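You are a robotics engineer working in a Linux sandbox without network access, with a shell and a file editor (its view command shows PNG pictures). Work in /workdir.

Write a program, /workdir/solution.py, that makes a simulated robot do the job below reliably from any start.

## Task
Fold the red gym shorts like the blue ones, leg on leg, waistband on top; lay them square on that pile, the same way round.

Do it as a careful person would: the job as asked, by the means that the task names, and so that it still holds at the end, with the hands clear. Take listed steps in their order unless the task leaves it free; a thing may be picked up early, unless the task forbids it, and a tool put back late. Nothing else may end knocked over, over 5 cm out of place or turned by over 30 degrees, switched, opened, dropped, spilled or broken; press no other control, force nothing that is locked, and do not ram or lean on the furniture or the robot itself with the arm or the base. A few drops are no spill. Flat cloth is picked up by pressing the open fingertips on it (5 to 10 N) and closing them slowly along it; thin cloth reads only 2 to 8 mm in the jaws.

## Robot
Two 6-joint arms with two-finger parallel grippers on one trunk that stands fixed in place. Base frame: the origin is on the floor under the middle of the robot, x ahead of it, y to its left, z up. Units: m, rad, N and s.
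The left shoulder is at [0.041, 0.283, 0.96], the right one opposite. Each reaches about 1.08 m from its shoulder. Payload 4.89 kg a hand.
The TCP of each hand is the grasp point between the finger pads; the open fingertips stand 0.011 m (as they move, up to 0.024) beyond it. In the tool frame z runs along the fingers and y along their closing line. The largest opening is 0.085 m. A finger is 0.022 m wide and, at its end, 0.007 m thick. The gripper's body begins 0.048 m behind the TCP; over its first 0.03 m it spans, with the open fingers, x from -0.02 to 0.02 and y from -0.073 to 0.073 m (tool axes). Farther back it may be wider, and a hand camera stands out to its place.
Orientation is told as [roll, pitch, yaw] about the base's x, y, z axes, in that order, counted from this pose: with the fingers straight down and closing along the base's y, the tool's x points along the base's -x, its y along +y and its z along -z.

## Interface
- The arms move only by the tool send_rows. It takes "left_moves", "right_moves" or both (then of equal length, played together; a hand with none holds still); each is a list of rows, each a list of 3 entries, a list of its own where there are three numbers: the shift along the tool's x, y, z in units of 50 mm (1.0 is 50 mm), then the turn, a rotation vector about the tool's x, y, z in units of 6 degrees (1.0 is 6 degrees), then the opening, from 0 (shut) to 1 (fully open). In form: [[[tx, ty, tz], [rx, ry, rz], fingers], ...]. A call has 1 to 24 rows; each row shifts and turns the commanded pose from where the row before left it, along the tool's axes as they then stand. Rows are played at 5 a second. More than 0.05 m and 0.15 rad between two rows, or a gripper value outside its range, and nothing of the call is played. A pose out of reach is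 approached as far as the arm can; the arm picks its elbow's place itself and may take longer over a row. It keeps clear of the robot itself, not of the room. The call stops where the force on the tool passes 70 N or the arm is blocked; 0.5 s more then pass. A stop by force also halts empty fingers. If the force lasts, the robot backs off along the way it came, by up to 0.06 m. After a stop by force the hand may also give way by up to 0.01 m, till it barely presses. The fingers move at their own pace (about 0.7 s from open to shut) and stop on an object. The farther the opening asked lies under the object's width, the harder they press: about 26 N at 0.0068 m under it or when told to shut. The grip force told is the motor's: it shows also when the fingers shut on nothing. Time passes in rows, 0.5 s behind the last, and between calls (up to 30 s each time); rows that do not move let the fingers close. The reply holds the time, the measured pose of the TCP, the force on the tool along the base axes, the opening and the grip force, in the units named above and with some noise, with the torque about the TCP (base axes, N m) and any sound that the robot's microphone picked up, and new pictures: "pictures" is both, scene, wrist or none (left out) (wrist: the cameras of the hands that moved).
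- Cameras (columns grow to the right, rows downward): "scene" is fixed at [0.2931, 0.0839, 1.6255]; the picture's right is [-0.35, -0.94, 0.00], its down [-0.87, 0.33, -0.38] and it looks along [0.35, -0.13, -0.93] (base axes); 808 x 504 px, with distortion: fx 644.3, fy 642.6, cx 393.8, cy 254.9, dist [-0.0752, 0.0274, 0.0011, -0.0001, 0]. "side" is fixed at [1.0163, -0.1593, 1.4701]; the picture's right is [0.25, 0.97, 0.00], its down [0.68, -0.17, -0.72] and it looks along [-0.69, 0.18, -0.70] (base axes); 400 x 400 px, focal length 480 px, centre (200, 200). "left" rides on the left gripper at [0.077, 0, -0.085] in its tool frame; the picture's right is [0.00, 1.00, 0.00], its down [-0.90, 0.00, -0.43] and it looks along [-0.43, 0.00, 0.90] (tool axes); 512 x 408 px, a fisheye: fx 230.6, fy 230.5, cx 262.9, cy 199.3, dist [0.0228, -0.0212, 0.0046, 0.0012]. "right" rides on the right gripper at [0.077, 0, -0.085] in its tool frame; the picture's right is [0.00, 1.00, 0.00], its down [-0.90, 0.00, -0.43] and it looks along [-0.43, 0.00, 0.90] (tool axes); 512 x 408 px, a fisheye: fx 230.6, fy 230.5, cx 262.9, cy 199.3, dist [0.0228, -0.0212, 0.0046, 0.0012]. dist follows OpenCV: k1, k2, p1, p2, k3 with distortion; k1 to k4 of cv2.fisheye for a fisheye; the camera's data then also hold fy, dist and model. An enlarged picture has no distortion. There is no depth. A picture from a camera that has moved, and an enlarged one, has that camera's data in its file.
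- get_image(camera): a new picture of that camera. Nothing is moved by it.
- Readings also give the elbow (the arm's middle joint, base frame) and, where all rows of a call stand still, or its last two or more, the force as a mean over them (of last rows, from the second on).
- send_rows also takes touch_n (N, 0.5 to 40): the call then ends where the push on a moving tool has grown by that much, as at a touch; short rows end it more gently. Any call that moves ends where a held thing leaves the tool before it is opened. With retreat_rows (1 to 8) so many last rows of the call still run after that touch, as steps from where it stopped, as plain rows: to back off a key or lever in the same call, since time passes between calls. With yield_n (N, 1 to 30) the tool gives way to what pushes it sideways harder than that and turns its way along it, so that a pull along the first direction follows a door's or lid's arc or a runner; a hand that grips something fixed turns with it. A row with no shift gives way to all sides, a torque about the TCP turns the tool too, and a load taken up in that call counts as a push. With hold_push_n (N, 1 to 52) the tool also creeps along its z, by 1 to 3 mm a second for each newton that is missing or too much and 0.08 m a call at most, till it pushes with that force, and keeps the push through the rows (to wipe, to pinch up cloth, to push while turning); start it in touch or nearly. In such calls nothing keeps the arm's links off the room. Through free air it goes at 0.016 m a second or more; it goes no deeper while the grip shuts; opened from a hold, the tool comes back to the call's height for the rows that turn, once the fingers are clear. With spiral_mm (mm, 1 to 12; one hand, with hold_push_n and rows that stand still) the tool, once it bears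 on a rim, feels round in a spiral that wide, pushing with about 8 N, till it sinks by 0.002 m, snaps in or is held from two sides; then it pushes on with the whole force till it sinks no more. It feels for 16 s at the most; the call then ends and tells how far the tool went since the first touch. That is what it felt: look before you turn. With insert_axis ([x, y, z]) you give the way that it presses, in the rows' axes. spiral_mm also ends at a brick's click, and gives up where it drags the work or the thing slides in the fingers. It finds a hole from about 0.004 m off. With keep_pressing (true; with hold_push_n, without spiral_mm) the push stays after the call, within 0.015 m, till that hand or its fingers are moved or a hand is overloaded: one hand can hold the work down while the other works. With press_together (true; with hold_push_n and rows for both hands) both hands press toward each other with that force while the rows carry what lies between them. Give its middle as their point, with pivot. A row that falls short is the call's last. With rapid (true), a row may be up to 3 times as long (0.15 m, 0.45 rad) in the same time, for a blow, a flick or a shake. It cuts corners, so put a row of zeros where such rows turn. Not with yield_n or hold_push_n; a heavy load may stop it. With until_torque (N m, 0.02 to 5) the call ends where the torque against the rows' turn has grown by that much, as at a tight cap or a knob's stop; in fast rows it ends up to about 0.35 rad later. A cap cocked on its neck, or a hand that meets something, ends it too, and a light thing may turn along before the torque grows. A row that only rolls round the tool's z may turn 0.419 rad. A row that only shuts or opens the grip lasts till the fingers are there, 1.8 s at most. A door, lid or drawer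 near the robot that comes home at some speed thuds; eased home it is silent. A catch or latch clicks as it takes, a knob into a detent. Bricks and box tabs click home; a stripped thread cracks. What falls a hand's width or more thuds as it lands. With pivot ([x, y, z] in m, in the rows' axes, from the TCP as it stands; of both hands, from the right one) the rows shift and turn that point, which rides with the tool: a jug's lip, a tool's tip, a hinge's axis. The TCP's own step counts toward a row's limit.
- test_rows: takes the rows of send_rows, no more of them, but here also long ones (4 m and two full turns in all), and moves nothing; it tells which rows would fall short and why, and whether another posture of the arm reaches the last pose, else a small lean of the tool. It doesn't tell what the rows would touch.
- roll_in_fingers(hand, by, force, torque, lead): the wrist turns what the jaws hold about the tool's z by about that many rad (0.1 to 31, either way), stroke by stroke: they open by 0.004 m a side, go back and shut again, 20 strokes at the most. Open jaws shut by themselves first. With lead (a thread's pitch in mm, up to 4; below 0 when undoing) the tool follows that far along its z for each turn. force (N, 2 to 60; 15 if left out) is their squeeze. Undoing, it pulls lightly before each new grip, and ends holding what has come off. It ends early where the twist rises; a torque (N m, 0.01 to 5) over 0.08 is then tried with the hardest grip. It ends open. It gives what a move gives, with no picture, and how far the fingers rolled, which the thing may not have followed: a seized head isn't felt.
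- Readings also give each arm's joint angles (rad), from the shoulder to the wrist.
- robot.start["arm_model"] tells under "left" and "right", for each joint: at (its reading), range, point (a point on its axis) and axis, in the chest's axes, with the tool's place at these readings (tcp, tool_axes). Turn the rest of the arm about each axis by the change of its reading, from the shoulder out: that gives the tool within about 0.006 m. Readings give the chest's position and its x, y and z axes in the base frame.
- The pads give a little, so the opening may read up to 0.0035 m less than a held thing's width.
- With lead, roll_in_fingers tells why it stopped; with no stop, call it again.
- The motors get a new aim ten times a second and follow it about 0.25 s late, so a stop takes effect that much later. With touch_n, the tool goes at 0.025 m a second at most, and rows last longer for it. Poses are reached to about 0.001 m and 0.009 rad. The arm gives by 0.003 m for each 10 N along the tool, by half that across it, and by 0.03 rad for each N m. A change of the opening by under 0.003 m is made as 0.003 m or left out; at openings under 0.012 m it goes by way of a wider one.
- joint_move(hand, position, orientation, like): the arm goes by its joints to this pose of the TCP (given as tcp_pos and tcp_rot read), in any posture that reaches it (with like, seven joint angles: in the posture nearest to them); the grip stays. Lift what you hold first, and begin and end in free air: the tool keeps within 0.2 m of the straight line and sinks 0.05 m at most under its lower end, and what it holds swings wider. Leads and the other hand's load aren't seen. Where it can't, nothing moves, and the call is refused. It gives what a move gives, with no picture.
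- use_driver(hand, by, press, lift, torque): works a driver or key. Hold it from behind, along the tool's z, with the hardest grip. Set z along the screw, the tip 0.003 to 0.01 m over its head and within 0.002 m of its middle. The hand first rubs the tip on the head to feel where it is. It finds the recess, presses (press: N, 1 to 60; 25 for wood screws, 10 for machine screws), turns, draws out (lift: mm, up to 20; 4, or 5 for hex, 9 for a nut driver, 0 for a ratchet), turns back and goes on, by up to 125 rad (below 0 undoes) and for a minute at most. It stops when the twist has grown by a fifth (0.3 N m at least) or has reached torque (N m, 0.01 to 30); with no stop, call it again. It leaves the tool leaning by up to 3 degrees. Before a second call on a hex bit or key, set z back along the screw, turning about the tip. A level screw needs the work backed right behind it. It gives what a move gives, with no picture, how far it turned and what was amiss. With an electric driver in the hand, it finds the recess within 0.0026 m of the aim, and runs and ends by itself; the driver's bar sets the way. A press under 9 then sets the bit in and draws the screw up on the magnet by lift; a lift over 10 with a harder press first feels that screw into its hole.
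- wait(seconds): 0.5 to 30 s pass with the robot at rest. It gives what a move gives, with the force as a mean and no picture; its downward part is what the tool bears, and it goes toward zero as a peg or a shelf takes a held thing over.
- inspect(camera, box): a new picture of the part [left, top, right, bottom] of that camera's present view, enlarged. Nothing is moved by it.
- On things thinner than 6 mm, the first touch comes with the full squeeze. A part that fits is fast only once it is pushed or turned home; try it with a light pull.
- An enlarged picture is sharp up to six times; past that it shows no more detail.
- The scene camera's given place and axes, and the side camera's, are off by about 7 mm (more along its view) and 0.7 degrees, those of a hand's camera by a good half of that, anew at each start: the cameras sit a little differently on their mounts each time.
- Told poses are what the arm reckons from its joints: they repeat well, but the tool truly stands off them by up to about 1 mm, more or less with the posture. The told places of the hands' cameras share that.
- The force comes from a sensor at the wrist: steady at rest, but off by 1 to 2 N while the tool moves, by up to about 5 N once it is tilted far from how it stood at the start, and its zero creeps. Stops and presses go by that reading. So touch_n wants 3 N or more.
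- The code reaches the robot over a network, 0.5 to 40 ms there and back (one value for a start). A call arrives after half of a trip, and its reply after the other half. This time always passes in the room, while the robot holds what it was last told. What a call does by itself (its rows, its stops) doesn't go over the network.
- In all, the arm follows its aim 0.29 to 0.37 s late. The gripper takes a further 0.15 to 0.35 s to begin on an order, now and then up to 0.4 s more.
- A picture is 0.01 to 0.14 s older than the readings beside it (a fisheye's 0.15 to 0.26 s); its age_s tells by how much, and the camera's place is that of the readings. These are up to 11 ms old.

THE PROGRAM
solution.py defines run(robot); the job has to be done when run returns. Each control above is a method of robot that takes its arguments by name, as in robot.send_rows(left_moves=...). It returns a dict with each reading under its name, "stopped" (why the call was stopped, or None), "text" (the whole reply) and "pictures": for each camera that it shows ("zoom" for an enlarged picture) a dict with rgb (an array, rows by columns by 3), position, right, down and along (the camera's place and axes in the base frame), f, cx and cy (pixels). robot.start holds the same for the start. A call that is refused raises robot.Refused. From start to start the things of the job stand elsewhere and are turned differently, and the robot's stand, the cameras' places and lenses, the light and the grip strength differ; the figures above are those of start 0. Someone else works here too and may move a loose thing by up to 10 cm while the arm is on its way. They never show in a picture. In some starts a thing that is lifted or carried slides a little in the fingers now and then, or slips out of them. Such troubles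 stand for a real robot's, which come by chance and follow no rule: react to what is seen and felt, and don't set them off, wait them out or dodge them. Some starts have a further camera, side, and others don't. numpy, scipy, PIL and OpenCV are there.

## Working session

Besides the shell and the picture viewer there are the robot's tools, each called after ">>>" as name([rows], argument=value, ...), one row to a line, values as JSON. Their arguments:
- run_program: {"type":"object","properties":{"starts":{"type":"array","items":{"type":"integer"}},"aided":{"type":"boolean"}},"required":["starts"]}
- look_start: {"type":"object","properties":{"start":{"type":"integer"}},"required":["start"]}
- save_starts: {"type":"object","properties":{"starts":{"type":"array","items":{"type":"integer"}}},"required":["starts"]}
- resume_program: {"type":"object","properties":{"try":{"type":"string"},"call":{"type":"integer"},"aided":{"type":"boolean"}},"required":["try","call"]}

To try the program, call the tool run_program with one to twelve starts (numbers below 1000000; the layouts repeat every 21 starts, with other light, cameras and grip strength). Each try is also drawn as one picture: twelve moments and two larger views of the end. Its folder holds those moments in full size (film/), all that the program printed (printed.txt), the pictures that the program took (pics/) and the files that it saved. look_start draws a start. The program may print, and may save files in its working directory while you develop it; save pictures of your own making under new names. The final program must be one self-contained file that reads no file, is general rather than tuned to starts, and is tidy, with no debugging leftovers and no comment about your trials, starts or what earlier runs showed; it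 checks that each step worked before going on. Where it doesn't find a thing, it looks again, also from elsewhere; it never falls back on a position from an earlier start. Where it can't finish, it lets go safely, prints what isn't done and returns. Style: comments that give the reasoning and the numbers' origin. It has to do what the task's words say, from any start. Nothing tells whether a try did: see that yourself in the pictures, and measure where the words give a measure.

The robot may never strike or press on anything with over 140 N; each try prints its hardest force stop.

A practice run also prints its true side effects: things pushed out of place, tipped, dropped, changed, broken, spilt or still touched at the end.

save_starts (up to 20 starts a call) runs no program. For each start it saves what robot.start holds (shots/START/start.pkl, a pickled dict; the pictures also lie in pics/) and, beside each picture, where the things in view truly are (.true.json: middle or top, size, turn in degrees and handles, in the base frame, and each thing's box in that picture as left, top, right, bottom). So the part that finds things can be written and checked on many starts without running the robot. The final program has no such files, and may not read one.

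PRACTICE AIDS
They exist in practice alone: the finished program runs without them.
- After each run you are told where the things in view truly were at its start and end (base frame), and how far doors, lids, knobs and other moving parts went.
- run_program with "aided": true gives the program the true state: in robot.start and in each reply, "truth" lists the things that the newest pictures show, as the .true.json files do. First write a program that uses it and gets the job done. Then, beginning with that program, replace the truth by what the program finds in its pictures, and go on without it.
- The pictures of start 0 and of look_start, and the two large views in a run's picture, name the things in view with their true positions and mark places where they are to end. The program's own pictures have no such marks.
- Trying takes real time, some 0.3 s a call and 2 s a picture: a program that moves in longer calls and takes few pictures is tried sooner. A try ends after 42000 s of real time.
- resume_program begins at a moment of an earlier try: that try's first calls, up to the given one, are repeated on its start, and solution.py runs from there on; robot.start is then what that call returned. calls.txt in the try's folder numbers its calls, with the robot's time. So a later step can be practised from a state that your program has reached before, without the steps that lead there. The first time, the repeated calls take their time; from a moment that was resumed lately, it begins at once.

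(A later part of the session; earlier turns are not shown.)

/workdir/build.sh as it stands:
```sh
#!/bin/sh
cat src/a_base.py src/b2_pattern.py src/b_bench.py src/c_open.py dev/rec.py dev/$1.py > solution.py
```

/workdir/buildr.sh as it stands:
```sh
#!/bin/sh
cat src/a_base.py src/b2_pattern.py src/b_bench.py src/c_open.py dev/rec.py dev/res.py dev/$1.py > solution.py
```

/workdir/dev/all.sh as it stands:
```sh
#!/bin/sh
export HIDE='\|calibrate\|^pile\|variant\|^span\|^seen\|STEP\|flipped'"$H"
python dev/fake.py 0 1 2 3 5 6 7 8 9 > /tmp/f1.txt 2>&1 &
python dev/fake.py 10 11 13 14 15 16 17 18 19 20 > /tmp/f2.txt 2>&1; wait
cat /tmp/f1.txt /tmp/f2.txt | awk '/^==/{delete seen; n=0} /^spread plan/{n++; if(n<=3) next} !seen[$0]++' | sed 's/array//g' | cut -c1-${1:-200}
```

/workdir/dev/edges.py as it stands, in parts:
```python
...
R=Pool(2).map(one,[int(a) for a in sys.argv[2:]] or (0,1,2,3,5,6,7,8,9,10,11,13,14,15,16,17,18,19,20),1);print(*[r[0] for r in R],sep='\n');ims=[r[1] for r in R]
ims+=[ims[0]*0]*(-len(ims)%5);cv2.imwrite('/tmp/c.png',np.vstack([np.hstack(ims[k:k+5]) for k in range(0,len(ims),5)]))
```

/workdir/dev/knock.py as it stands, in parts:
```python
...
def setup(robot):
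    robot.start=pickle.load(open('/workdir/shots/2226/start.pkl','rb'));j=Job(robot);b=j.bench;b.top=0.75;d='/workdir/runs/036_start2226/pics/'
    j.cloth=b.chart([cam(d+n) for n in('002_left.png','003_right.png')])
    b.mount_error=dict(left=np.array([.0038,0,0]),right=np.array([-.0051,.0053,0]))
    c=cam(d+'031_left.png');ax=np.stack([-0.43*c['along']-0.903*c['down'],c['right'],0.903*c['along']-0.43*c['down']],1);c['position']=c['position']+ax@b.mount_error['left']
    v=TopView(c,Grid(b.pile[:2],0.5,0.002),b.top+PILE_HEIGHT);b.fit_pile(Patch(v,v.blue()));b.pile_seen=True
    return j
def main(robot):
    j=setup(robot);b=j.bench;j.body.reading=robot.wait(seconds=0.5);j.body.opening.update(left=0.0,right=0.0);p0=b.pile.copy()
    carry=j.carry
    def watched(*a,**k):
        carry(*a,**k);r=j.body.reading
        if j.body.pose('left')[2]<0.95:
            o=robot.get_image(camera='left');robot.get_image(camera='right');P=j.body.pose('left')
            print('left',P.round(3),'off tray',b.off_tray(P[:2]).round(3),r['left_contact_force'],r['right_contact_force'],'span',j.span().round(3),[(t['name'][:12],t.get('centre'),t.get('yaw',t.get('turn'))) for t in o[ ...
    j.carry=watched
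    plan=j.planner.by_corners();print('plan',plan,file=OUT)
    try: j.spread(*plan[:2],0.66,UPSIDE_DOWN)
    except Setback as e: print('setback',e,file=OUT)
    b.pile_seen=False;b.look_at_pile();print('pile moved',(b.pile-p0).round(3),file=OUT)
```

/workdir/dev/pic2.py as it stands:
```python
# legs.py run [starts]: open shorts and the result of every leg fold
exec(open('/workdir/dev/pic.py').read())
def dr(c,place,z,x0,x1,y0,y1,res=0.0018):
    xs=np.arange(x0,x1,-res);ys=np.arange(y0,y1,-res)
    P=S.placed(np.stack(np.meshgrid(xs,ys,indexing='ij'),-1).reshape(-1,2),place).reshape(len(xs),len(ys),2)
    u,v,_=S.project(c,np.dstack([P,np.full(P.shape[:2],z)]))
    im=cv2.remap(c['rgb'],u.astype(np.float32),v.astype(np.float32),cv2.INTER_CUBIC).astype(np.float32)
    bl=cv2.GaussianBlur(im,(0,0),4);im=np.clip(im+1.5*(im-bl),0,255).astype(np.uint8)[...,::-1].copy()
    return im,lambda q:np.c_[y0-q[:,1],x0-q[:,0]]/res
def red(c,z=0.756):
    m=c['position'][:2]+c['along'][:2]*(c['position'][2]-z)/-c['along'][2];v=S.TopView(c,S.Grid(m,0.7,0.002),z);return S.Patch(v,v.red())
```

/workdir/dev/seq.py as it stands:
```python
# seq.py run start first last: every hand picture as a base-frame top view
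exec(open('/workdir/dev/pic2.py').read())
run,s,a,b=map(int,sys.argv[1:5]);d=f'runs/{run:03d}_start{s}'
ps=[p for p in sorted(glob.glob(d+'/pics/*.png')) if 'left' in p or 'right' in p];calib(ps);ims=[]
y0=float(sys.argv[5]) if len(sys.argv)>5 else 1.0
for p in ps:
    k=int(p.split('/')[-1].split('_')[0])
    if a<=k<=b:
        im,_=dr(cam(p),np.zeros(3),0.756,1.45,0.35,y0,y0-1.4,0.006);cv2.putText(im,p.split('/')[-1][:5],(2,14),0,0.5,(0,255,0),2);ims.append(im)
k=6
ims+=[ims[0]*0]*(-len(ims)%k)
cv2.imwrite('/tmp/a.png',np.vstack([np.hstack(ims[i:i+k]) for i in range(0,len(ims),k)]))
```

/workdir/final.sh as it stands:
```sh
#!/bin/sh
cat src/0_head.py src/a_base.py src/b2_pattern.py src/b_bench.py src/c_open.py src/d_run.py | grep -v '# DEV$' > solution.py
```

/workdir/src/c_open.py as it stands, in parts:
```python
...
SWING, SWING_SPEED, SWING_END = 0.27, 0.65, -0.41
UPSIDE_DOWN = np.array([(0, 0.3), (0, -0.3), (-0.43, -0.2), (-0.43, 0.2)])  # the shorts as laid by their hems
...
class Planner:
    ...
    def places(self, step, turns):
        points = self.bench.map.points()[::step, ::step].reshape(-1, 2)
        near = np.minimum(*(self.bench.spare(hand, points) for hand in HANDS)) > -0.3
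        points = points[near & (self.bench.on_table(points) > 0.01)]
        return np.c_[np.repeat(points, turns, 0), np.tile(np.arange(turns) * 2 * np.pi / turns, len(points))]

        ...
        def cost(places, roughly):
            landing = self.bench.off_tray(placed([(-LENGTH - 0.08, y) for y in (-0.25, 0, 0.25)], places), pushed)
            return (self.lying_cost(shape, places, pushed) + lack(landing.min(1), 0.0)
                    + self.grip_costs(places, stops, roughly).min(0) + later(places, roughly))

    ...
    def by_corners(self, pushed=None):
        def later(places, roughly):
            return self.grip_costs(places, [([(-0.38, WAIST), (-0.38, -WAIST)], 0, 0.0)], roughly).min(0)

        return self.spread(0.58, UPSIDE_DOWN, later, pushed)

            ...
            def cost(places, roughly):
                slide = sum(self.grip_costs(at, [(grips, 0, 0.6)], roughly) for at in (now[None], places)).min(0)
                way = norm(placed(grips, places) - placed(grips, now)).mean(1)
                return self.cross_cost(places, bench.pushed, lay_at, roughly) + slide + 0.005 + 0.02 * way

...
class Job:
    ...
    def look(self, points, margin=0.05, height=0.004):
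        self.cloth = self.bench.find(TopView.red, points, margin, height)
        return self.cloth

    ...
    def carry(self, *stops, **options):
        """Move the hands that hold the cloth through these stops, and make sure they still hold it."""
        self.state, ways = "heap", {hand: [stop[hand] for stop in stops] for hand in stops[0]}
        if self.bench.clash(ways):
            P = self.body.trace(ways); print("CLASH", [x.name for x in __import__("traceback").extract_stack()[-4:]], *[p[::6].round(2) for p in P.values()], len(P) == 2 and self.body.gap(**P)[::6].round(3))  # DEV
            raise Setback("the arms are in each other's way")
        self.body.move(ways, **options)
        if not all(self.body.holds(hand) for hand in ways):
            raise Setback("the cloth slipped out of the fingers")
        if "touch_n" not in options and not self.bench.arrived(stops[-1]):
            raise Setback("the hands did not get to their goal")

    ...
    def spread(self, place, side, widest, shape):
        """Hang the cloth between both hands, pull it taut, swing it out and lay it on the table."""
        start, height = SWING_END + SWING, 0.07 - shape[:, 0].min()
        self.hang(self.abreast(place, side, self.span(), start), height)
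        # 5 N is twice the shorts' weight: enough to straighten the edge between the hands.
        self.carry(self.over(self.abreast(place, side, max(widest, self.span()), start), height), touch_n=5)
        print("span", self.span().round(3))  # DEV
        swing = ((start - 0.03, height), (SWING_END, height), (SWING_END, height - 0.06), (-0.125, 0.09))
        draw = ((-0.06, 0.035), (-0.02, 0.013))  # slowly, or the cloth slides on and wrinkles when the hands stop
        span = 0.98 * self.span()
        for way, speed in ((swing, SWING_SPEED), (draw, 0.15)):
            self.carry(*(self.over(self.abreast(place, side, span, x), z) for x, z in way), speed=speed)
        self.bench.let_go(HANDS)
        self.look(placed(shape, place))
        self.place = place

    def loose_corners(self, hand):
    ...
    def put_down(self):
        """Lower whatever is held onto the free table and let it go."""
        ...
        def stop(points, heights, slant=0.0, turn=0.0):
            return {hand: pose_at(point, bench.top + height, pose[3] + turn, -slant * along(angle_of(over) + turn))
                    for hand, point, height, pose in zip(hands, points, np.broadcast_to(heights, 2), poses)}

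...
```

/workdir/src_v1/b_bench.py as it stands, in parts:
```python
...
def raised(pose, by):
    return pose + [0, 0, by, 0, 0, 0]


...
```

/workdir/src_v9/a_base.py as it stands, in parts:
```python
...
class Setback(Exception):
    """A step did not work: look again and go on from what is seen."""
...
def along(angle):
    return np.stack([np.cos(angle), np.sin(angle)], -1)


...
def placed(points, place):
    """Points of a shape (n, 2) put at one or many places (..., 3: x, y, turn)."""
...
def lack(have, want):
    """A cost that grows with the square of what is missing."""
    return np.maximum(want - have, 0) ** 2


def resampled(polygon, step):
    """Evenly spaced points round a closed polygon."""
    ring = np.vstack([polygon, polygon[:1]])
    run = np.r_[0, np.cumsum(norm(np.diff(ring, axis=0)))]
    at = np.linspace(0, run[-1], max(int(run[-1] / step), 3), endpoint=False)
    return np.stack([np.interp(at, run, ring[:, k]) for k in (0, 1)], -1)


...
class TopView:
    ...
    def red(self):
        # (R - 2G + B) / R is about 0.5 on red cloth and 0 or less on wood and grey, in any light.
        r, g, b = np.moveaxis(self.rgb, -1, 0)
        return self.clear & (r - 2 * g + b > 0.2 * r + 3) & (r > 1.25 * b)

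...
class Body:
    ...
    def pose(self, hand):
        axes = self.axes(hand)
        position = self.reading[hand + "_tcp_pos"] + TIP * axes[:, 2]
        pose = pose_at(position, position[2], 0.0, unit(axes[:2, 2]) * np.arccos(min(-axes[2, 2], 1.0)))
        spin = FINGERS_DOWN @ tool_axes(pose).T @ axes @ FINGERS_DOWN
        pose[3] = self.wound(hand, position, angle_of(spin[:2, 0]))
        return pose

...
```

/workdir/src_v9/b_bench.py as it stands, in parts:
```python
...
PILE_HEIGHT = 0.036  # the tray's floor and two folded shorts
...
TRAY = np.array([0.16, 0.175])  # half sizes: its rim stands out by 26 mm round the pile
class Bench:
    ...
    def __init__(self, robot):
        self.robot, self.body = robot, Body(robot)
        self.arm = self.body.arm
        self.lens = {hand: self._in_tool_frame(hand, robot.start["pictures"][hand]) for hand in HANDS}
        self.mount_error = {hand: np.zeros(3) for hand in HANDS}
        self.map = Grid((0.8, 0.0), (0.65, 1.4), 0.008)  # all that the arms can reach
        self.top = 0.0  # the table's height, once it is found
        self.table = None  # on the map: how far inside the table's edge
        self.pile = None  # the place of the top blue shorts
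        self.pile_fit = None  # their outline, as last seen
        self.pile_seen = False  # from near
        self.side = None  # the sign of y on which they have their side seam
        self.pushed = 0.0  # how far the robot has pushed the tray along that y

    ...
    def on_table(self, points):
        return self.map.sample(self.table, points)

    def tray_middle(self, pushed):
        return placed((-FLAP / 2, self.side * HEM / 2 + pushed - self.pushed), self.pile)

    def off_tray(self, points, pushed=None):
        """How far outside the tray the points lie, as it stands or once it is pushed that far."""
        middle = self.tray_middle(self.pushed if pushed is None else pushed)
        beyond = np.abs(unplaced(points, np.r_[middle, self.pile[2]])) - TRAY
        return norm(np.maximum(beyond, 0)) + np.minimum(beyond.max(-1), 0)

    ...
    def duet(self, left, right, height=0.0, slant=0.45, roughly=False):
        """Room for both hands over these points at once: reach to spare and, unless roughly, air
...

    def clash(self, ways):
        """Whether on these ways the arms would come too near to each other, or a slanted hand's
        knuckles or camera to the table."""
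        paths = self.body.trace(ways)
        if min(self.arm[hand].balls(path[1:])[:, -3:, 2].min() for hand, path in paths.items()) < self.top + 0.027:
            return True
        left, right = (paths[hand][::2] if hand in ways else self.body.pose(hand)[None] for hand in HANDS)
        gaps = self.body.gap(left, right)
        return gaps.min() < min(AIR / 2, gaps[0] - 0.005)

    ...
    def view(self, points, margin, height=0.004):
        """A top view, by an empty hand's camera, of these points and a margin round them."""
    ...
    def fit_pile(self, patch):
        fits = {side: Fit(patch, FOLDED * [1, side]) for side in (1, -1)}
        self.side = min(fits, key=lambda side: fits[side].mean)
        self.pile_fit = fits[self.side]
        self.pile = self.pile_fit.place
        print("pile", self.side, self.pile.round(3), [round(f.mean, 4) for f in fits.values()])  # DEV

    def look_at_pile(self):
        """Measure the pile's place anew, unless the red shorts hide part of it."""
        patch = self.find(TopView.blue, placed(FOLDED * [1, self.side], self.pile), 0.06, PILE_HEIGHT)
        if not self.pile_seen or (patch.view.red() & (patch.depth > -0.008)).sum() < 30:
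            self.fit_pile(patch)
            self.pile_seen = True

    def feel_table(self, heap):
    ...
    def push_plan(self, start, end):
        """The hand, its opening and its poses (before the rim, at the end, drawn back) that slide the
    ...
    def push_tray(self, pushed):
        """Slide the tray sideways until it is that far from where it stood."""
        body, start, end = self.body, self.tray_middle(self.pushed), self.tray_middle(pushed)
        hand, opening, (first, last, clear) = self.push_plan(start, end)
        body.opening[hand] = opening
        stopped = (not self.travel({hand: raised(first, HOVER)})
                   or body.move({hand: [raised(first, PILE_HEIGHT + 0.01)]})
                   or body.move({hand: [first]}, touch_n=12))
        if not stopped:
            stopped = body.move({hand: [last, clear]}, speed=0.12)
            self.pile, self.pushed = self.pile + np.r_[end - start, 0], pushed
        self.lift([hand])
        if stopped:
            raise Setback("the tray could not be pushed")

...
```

View /tmp/a.png

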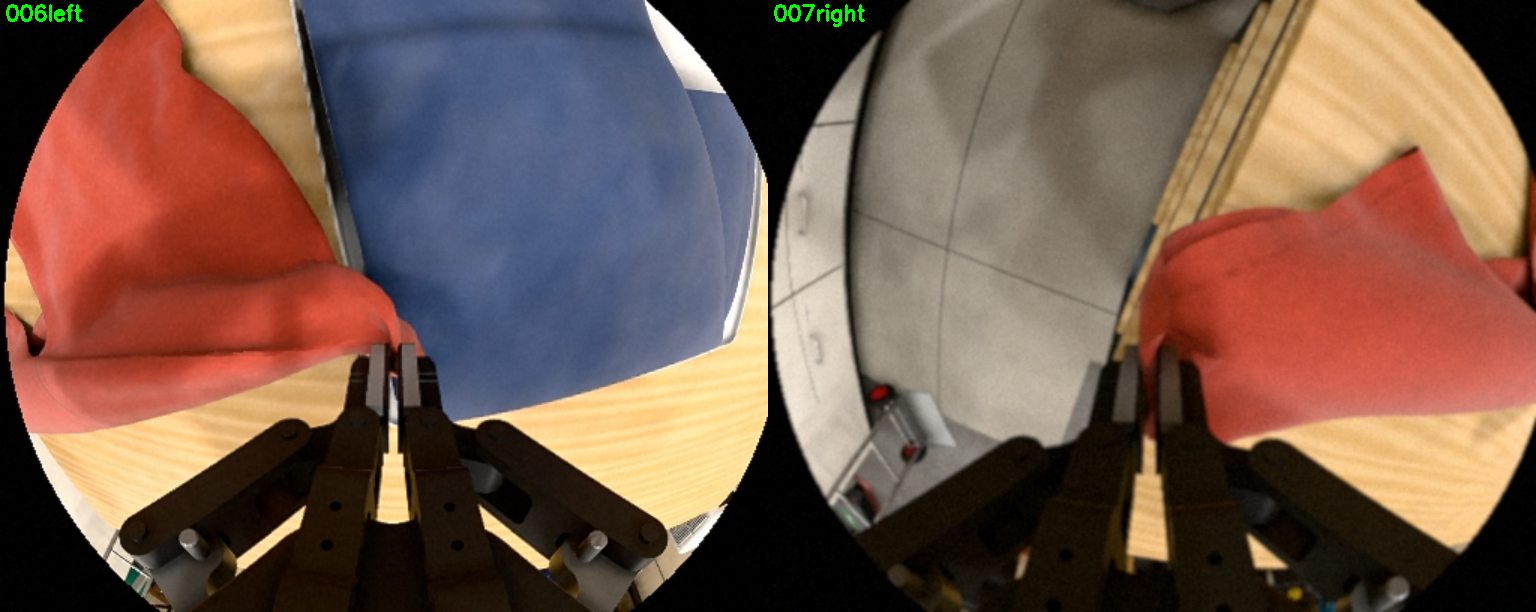

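View /workdir/runs/038_start2226/film.png

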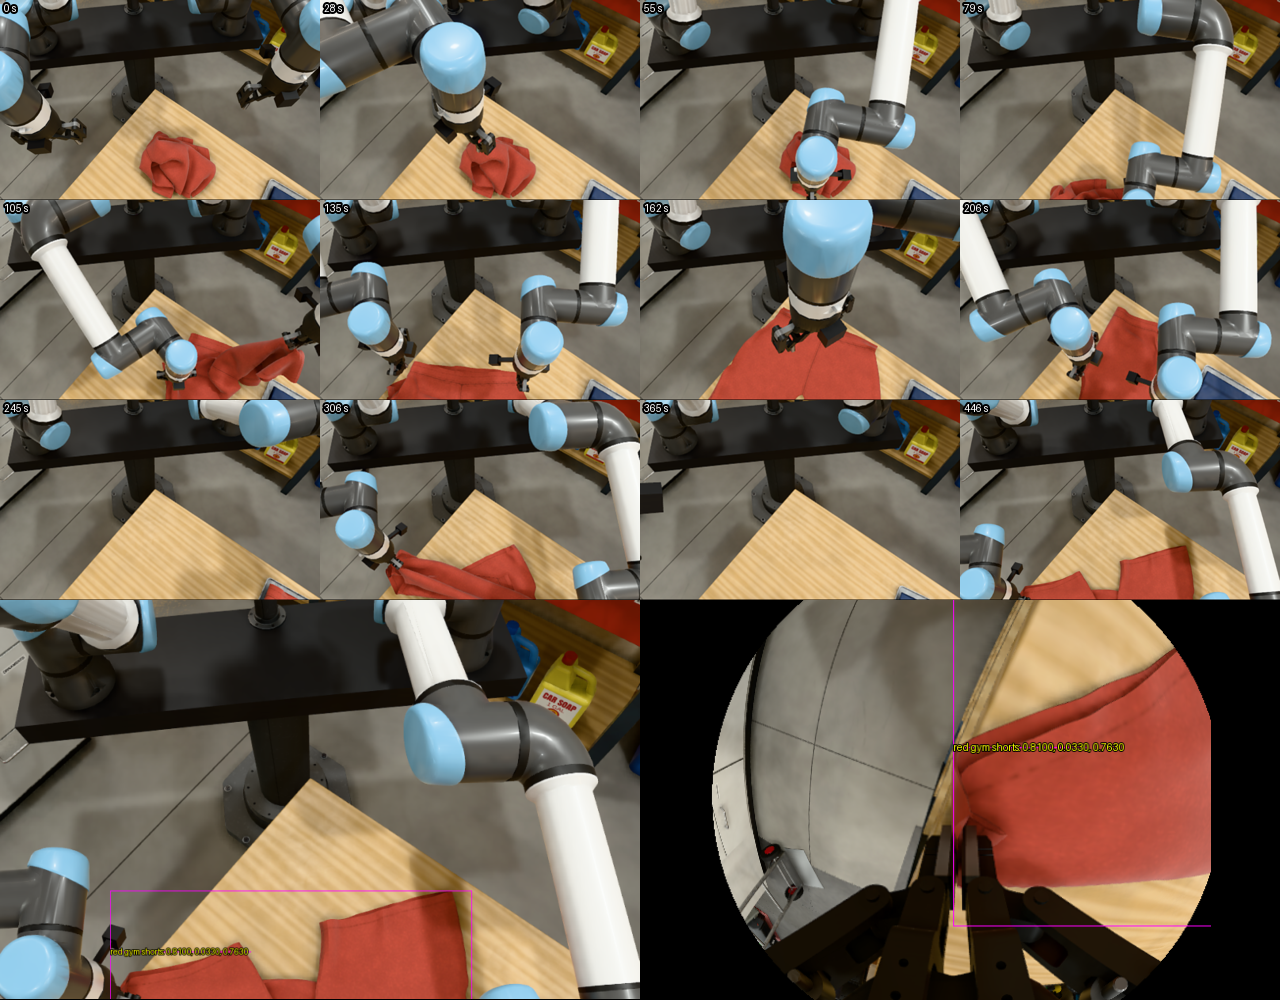

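```bash
cd /workdir; cat > dev/land.py <<'E'
import sys,os;os.makedirs('/tmp/q',exist_ok=True);os.chdir('/tmp/q')
exec(''.join(open('/workdir/'+f).read() for f in('src/a_base.py','src/b2_pattern.py','src/b_bench.py','src/c_open.py','dev/rec.py','dev/knock.py')))
class R: pass
j=setup(R());b=j.bench;P=j.planner;cm=lambda a:(np.array(a)*100).round().astype(int).tolist()
print('stops',P.tray_stops,b.tray_middle(0),b.on_table(b.tray_middle(0)))
box={}
def best(places,cost): box.update(places=places,cost=cost);return places[0],0
P.best=best;P.by_corners();places,cost=box['places'],box['cost']
low=[(x,y) for x in(-.125,-.06,-.02) for y in(-.31,.31)]
extra=lambda pl:10*lack(b.off_tray(placed(low,pl)).min(1),0.03)
rough=cost(places,True)+extra(places);ims=[];res=[]
for h in np.unique(places[:,2]):
    k=np.where(places[:,2]==h)[0];pl=places[k[np.argsort(rough[k])[:60]]];c=cost(pl,False)+extra(pl);res.append((c.min(),pl[np.argmin(c)]))
for c,p in sorted(res,key=lambda r:r[0])[:12]:
    reach=max(([b.duet(*[placed((x,s*k*0.29),p)[None] for k in(1,-1)],z,sl)[0] for x,z,sl in((SWING_END,.5,.9),(-.15,.12,.7),(0,0,.55))] for s in(1,-1)),key=min)
    print(p.round(2),round(c,4),'low',cm(b.off_tray(placed(low,p)).min()),'hands',cm(b.on_table(placed([(-.02,.31),(-.02,-.31)],p))),'body',cm(b.on_table(placed(UPSIDE_DOWN,p))),cm(b.off_tray(placed(resampled(UPSIDE_DOWN,.02),p)).min()),'reach',cm(reach))
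    im=np.zeros(b.map.shape+(3,),np.uint8);im[b.table>0]=(140,190,220);im=cv2.resize(im,None,fx=1.6,fy=1.6)
    px=lambda P:((np.asarray(P)-b.map.corner)/b.map.cell*1.6)[...,::-1].round().astype(np.int32)
    cv2.polylines(im,[px(placed(TRAY*[(1,1),(1,-1),(-1,-1),(-1,1)],np.r_[b.tray_middle(0),b.pile[2]]))],True,(255,0,0));cv2.polylines(im,[px(placed(UPSIDE_DOWN,p))],True,(0,0,255))
    im=im[::-1,::-1][:,120:-150].copy();cv2.putText(im,'%.2f %.3f'%(p[2],c),(5,15),0,.5,(255,255,255));ims.append(im)
cv2.imwrite('/tmp/c.png',np.vstack([np.hstack(ims[k:k+4]) for k in range(0,12,4)]))
E
python dev/land.py
```

```text
pile -1 [0.789 0.431 2.415] [np.float64(0.0096), np.float64(0.0055)]
pile -1 [0.777 0.412 2.454] [np.float64(0.0086), np.float64(0.0026)]
stops [0.   0.02 0.04 0.06 0.08 0.1 ] [0.97376666 0.44250235] 0.07017731304049796
spread plan [0.366 0.04  0.   ] 0 room -0.276
[0.89 0.18 0.52] 0.0117 low 3 hands [2, 20] body [3, 20, 2, 1] -2 reach [6, 17, 0]
[0.87 0.18 0.65] 0.0174 low 7 hands [0, 20] body [1, 21, 1, 4] 3 reach [4, 15, -1]
[0.85 0.16 0.79] 0.025 low 13 hands [0, 20] body [1, 21, 0, 1] 10 reach [2, 14, -2]
[ 0.89 -0.08  5.76] 0.0266 low -1 hands [32, -1] body [34, 1, 0, 4] 1 reach [6, 20, 3]
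[0.89 0.16 0.39] 0.0278 low 1 hands [4, 20] body [4, 20, 0, -1] -3 reach [7, 22, 5]
[ 0.94 -0.08  5.89] 0.0388 low -1 hands [31, 3] body [33, 5, -1, 7] 0 reach [12, 19, 2]
[ 0.92 -0.08  5.63] 0.0391 low -1 hands [34, 0] body [32, 2, 6, 7] 0 reach [9, 13, -3]
[ 0.85 -0.06  5.37] 0.0445 low 1 hands [33, -2] body [32, -2, 0, 6] 0 reach [4, 12, -2]
[ 0.87 -0.06  5.5 ] 0.0447 low -2 hands [35, -1] body [34, 0, 4, 5] -1 reach [5, 14, -1]
[ 0.99 -0.08  6.02] 0.045 low -1 hands [30, 8] body [32, 9, -2, 11] 0 reach [19, 19, 1]
[ 1.06 -0.06  0.  ] 0.0453 low -2 hands [27, 0] body [28, -1, -1, 17] -1 reach [32, 19, 2]
[ 1.04 -0.08  6.15] 0.048 low -1 hands [30, 3] body [31, 2, -2, 15] 0 reach [26, 18, 0]
```

View /tmp/c.png

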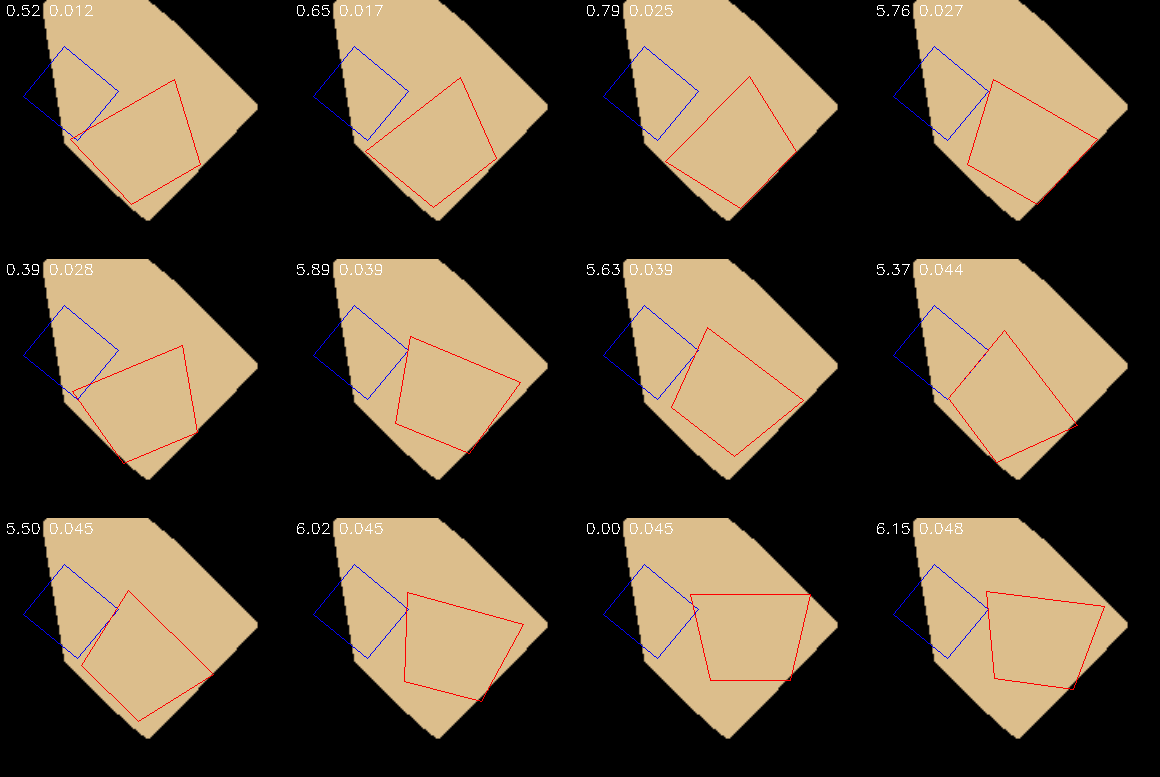

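```bash
cd /workdir; python - <<'E'
p='src/b_bench.py';s=open(p).read()
def rep(a,b):
    global s
    assert s.count(a)==1,a
    s=s.replace(a,b)
rep('''        self.pile_seen = False  # from near
''','''        self.tray_home = None  # where its middle was first seen from near
''')
rep('''        if not self.pile_seen or (patch.view.red() & (patch.depth > -0.008)).sum() < 30:
            self.fit_pile(patch)
            self.pile_seen = True
''','''        if self.tray_home is None:
            self.fit_pile(patch)
            self.tray_home = self.tray_middle(0.0)
        elif (patch.view.red() & (patch.depth > -0.008)).sum() < 30:
            self.fit_pile(patch)
''')
rep('''    def clash(self, ways):
''','''    def clear_of_tray(self, pose):
        """The pose, raised if need be so that the fingers pass 0.02 m over the pile and do not drag it along.
        Opened to let go, they reach 0.027 m to either side."""
        least = np.interp(self.off_tray(pose[:2]), (0.027, 0.05), (PILE_HEIGHT + 0.02, 0.0))
        return raised(pose, max(self.top + least - pose[2], 0))

    def clash(self, ways):
''')
rep('''        hand, opening, (first, last, clear) = self.push_plan(start, end)
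''','''        # The tray hides part of the table's edge, so on the map even its home may lie near that.
        if self.on_table(end) < min(self.on_table(self.tray_home) - 0.035, TRAY[0] / 2):
            raise Setback("pushing the tray would bring it too near to the table's edge")
        hand, opening, (first, last, clear) = self.push_plan(start, end)
''')
open(p,'w').write(s)
p='src/c_open.py';s=open(p).read()
rep('''        self.state, ways = "heap", {hand: [stop[hand] for stop in stops] for hand in stops[0]}
''','''        U = max(self.bench.clear_of_tray(p)[2] - p[2] for stop in stops for p in stop.values()); U > 1e-4 and print("RAISED", __import__("traceback").extract_stack()[-2].name, round(U, 3))  # DEV
        stops = [{hand: self.bench.clear_of_tray(pose) for hand, pose in stop.items()} for stop in stops]
        self.state, ways = "heap", {hand: [stop[hand] for stop in stops] for hand in stops[0]}
''')
rep('''        self.look(placed(shape, place))
        self.place = place
''','''        cloth, self.place = self.look(placed(shape, place)), place
        if self.bench.off_tray(cloth.outline).min() < 0.02 and self.bench.off_tray(cloth.middle) > 0.1:
            self.bench.look_at_pile()  # the cloth has brushed the tray, and may have shifted it
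''')
open(p,'w').write(s)
s=open('dev/knock.py').read()
s=s.replace("b.pile_seen=True","b.tray_home=b.tray_middle(0)").replace("b.pile_seen=False;b.look_at_pile()","j.put_down();b.tray_home=None;b.look_at_pile()")
open('dev/knock.py','w').write(s)
E
grep -n pile_seen src/*.py dev/fake.py dev/e7.py; ./build.sh knock
```

```text
(no output)
```

>>> resume_program(try="036_start2226", call=169, aided=true)

```text
start 2226: the program ran to its end; ended at 457 s after 18 calls; force stops 0; side effects: none; picture: runs/039_start2226/film.png
truly, at the start (base frame, m): red gym shorts middle [0.638, 0.086, 0.782], its own corners (two of the hem, then the upper outer ends) [[0.657, 0.047, 0.751], [0.751, 0.127, 0.751], [0.691, 0.214, 0.756], [0.572, 0.159, 0.752]], the middle of its top edge [0.683, 0.153, 0.751], 18% lying open
truly, at the end (base frame, m): red gym shorts middle [0.809, 0.024, 0.76], its own corners (two of the hem, then the upper outer ends) [[0.718, -0.295, 0.765], [0.599, 0.282, 0.762], [1.034, 0.212, 0.769], [0.793, 0.075, 0.751]], the middle of its top edge [0.912, 0.137, 0.754], 61% lying open; folded blue shorts middle [0.982, 0.418, 0.778], turned 58.0 degrees; folded blue shorts middle [0.987, 0.414, 0.762], turned 55.0 degrees; linen tray middle [0.983, 0.424, 0.756], turned 56.0 degrees
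plan (array([ 0.894     , -0.056     ,  5.75958653]), 1, np.float64(0.00883400205956322))
left [ 0.938  0.273  0.838 -0.772 -0.     0.013] off tray -0.022 [-1.7, -2.3, 0.9] [1.5, 2.3, -0.3] span 0.613 [('folded blue ', [0.982, 0.418, 0.778], 58.0), ('folded blue ', [0.987, 0.414, 0.762], 55.0), ('linen tray', [0.983, 0.424, 0.756], 56.0)]
left [ 1.029  0.216  0.809 -0.774  0.29  -0.066] off tray 0.026 [-3.7, -2.5, 2.4] [0.1, 2.6, 0.4] span 0.608 [('folded blue ', [0.982, 0.418, 0.778], 58.0), ('folded blue ', [0.987, 0.414, 0.762], 55.0), ('linen tray', [0.983, 0.424, 0.756], 56.0)]
pile moved [ 0.012 -0.052  0.114]
```

```bash
cd /workdir; python dev/seq.py 36 2233 30 420 0.8; cp /tmp/a.png /tmp/s1.png; python dev/seq.py 36 2233 420 800 0.8; cp /tmp/a.png /tmp/s2.png; ./build.sh e7; (dev/all.sh > /tmp/dry.txt 2>&1 &)
```

```text
(no output)
```

View /tmp/s1.png

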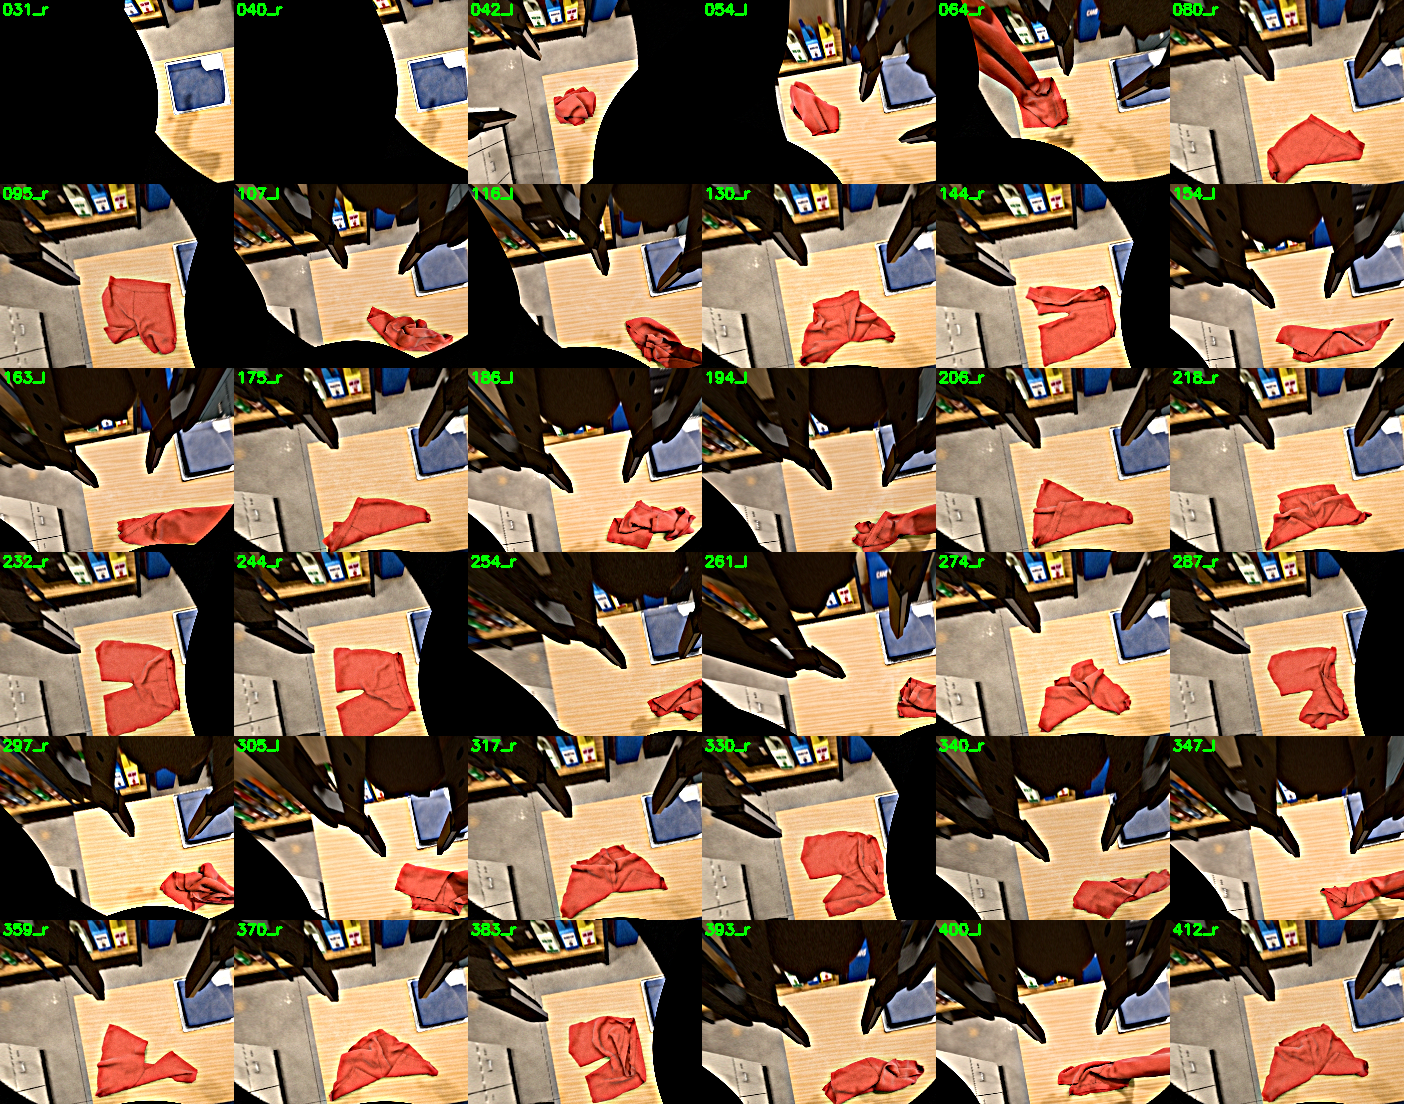

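View /tmp/s2.png

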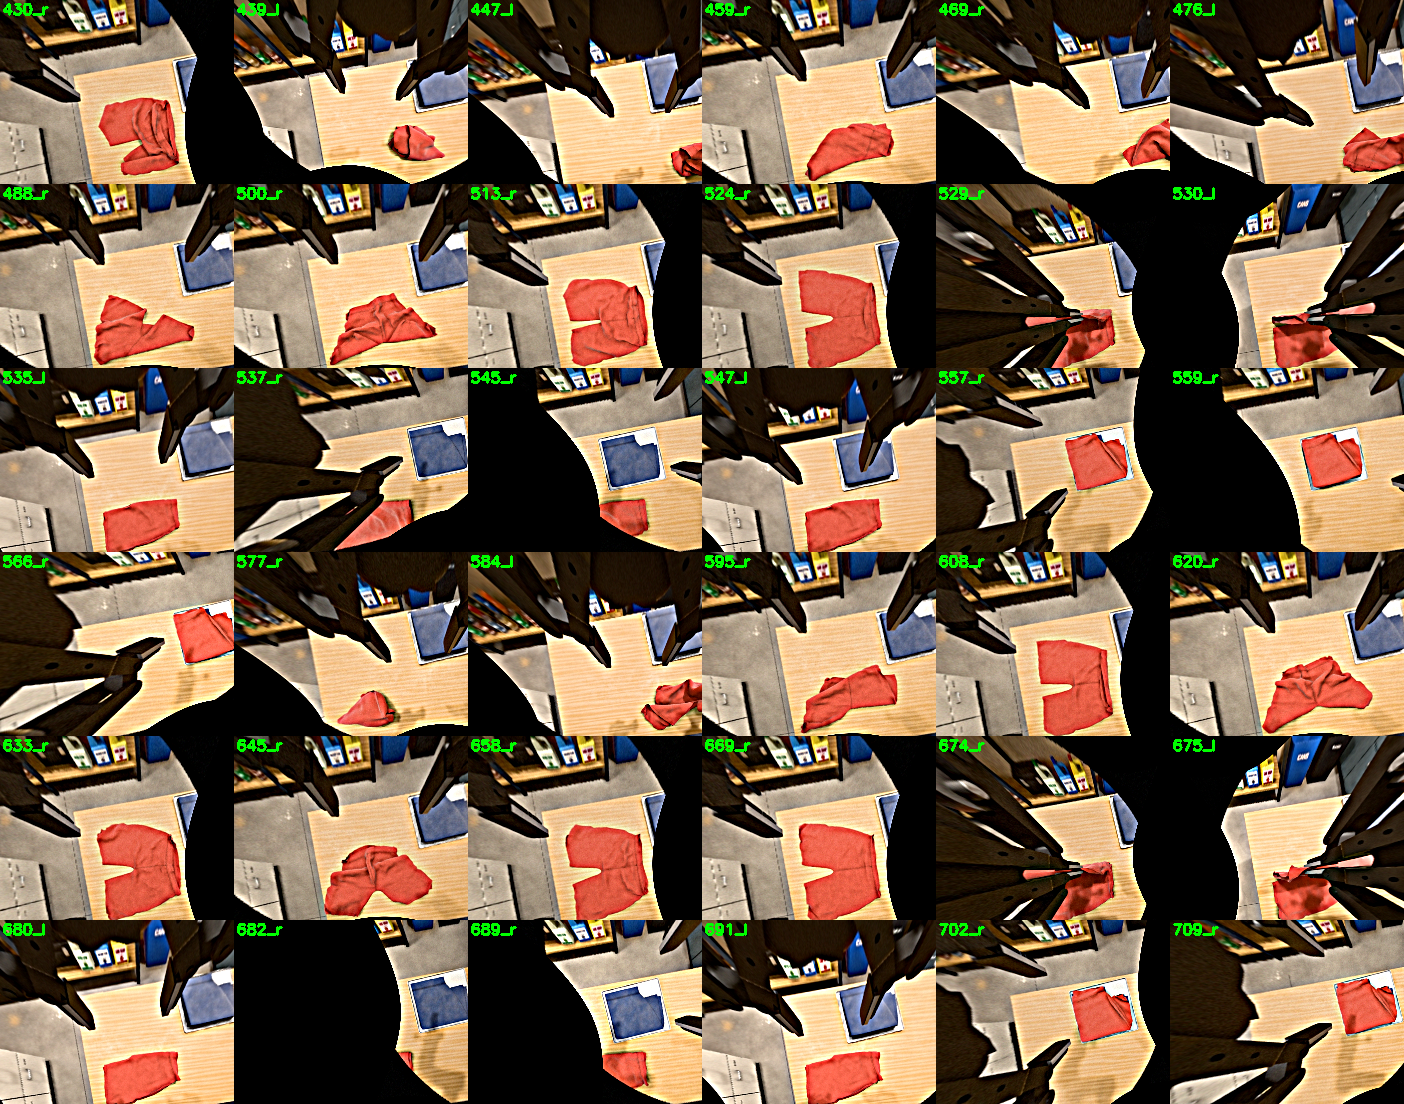

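```bash
cd /workdir; cat src/b2_pattern.py
```

```text
# ---------------------------------------------------------------- the shorts' cut

# Measured on the flat shorts. In their own frame the middle of the waist is the origin and the legs run along -x.
WAIST, HEM, LENGTH, RISE = 0.188, 0.298, 0.462, 0.283  # half widths; lengths to the hems and to the crotch
BAND = 0.04  # the waistband's stitch line runs this far from the edge, a hem's only 0.025 m
FLAP, HIP = 0.265, 0.27  # on the blue shorts: from the waist to the cross fold, and the width there
HALF = np.array([(0, 0), (0, WAIST), (-BAND, 0.192), (-0.09, 0.22), (-0.16, 0.248), (-FLAP, HIP), (-LENGTH, HEM),
                 (-LENGTH, 0.056), (-0.305, 0.018), (-RISE, 0)])
OPEN = np.vstack([HALF, HALF[-2:0:-1] * [1, -1]])
FOLDED = np.array([(0, 0), (0, WAIST), (-BAND, 0.192), (LENGTH - 2 * FLAP, 0.208), (LENGTH - 2 * FLAP, HEM),
                   (-FLAP, HIP), (-FLAP, 0)])


class Fit:
    """A shape laid over a patch as well as it goes: its place and how far the outlines differ."""

    def __init__(self, patch, shape, guess=None):
        self.patch, self.shape = patch, shape
        self.grid = Grid((-0.25, 0), 0.6, 0.003)
        mask = self.grid.filled(shape)
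        self.depth, rim, seen = self.grid.depth(mask), resampled(shape, 0.012), patch.outline[::3]

        def gaps(place):
            return np.r_[patch.inside(placed(rim, place)), self.grid.sample(self.depth, unplaced(seen, place))]

        guesses = [guess]
        if guess is None:
            middle = self.grid.points()[mask].mean(0)
            guesses = [np.r_[patch.middle - placed(middle, (0, 0, turn)), turn] for turn in np.arange(24) * np.pi / 12]
            guesses = sorted(guesses, key=lambda place: np.abs(gaps(place)).mean())[:6]
        best = min((least_squares(gaps, place, loss="soft_l1", f_scale=0.004, x_scale=(1, 1, 4), max_nfev=25)
                    for place in guesses), key=lambda result: result.cost)
        self.place, self.mean, self.worst = best.x, np.abs(best.fun).mean(), np.abs(best.fun).max()
        self.cover = patch.area / (mask.sum() * self.grid.cell ** 2)

    def at(self, points):
        return placed(points, self.place)

    def way(self, direction):
        return placed(unit(direction), (0, 0, self.place[2]))

    def creased(self):
        """The share of the patch that lies in creases, between the stitch lines of waistband and hems."""
        x = unplaced(self.patch.creases(), self.place)[:, 0]
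        return ((0.04 - LENGTH < x) & (x < -BAND - 0.03)).sum() / len(self.patch.points)

    def corner(self, point, outward):
        """The patch's own corner near that corner of the shape."""
        outline = self.patch.outline
        distance = norm(outline - self.at(point))
        near = outline[distance < distance.min() + 0.05]
        return near[np.argmax(near @ self.way(outward))]

    def edge(self, point, outward):
        """Where the patch's own edge crosses the line through that point of the shape."""
        line = self.at(point) + np.arange(-0.06, 0.06, 0.001)[:, None] * self.way(outward)
        return line[np.argmin(np.abs(self.patch.inside(line)))]


def trailing_waist(patch, place):
    """The waist's corners in shorts that were laid down by two points (moving along the place's x),
    if these were the legs: then the crotch makes a notch in the edge between them. Else None."""
    own = unplaced(patch.outline, place)
    across = np.arange(own[:, 1].min(), own[:, 1].max(), 0.01)
    held = np.array([own[np.abs(own[:, 1] - y) < 0.01, 0].max() for y in across])
    notch = np.minimum(np.maximum.accumulate(held), np.maximum.accumulate(held[::-1])[::-1]) - held
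    corners = [np.argmax(own @ (-1, 0.6 * side)) for side in (1, -1)]
    slope, width = np.abs(own[corners[0]] - own[corners[1]])
    # The notch is 0.03 to 0.08 m deep. The waist may hang in pleats, at less than half its width.
    if notch[np.abs(across) < 0.1].max(initial=0) > 0.022 and 0.13 < width < 2 * WAIST + 0.03 and slope < 0.45 * width:
        return patch.outline[corners]
    return None
```

```bash
cd /workdir; cat > dev/swing.py <<'E'
import glob,sys
for d in sorted(glob.glob('runs/0[23]*')):
    n=int(d.split('start')[1]);r=int(d[5:8])
    if r not in(21,22,24,25,26,27,28,29,32,36) or n%21 not in(7,14,0,11): continue
    L=[l.split() for l in open(d+'/calls.txt')]
    if len(L)<50: continue
    t=[float(l[1]) for l in L];out=[]
    for k,l in enumerate(L):
        if l[3]=='get_image' and k>30 and all(x[3]!='get_image' for x in L[k-9:k]):
            d5=[round(t[i]-t[i-1],1) for i in range(k-5,k)]
            if 1.2<=d5[1]<=2.4: out.append(d5[0])
    print(n%21,d,t[-1],out[:30])
E
python dev/swing.py | sort -n -s -k1,1; grep -h "spread plan" runs/02[124]_start{28,49,1015,1036,35,56,1022}/log.txt 2>/dev/null | uniq | head -40
```

```text
0 runs/021_start42 254.1 [2.7, 2.9]
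0 runs/022_start1008 435.5 [2.5, 2.8, 2.7, 2.5, 2.7]
0 runs/024_start1029 251.0 [2.7, 3.7]
0 runs/026_start2121 260.5 [2.4, 2.8]
7 runs/021_start49 426.8 [3.1, 2.8, 3.0, 3.1, 2.9]
7 runs/022_start1015 577.2 [2.8, 3.0, 3.0, 2.9, 2.8, 3.0, 2.8, 3.8]
7 runs/026_start2128 830.1 [2.8, 2.9, 2.6, 2.9, 2.7, 2.9, 3.1, 3.0, 2.7]
11 runs/022_start1019 283.2 [2.3, 2.4, 2.6, 2.9]
11 runs/026_start2132 674.6 [2.5, 2.5, 2.7, 2.6, 2.6, 2.8, 2.7, 2.6, 2.8]
14 runs/021_start56 293.2 [2.9, 3.2]
14 runs/025_start2114 933.6 [2.9, 2.9, 2.9, 2.9, 3.2, 2.9, 2.8, 3.0, 2.8, 2.9]
spread plan [ 0.702 -0.224  4.974] 0.0033 room 0.04
spread plan [ 0.462 -0.056  3.403] 0.002 room 0.026
spread plan [ 0.678 -0.248  4.843] 0.0011 room 0.048
spread plan [ 0.462 -0.08   3.403] 0.0006 room 0.05
spread plan [ 0.678 -0.272  4.843] 0.0002 room 0.074
spread plan [ 0.462 -0.104  3.403] 0.0 room 0.074
spread plan [ 0.462 -0.104  3.403] 0.0001 room 0.074
spread plan [ 0.678 -0.272  4.843] 0.0003 room 0.064
spread plan [ 0.462 -0.104  3.403] 0.0001 room 0.074
spread plan [ 0.678 -0.272  4.843] 0.0003 room 0.064
spread plan [ 0.678 -0.44   4.712] 0.0083 room 0.022
spread plan [ 0.438 -0.296  3.403] 0.0023 room 0.041
spread plan [ 0.654 -0.464  4.712] 0.0043 room 0.036
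spread plan [ 0.438 -0.296  3.403] 0.0018 room 0.041
spread plan [ 0.654 -0.464  4.712] 0.0043 room 0.036
spread plan [ 0.462 -0.296  3.403] 0.0007 room 0.044
spread plan [ 0.462 -0.296  3.403] 0.0008 room 0.044
spread plan [ 0.654 -0.464  4.712] 0.0043 room 0.036Traceback (most recent call last):
  File "/workdir/dev/swing.py", line 5, in <module>
    L=[l.split() for l in open(d+'/calls.txt')]
                          ~~~~^^^^^^^^^^^^^^^^
FileNotFoundError: [Errno 2] No such file or directory: 'runs/027_start2135/calls.txt'
```

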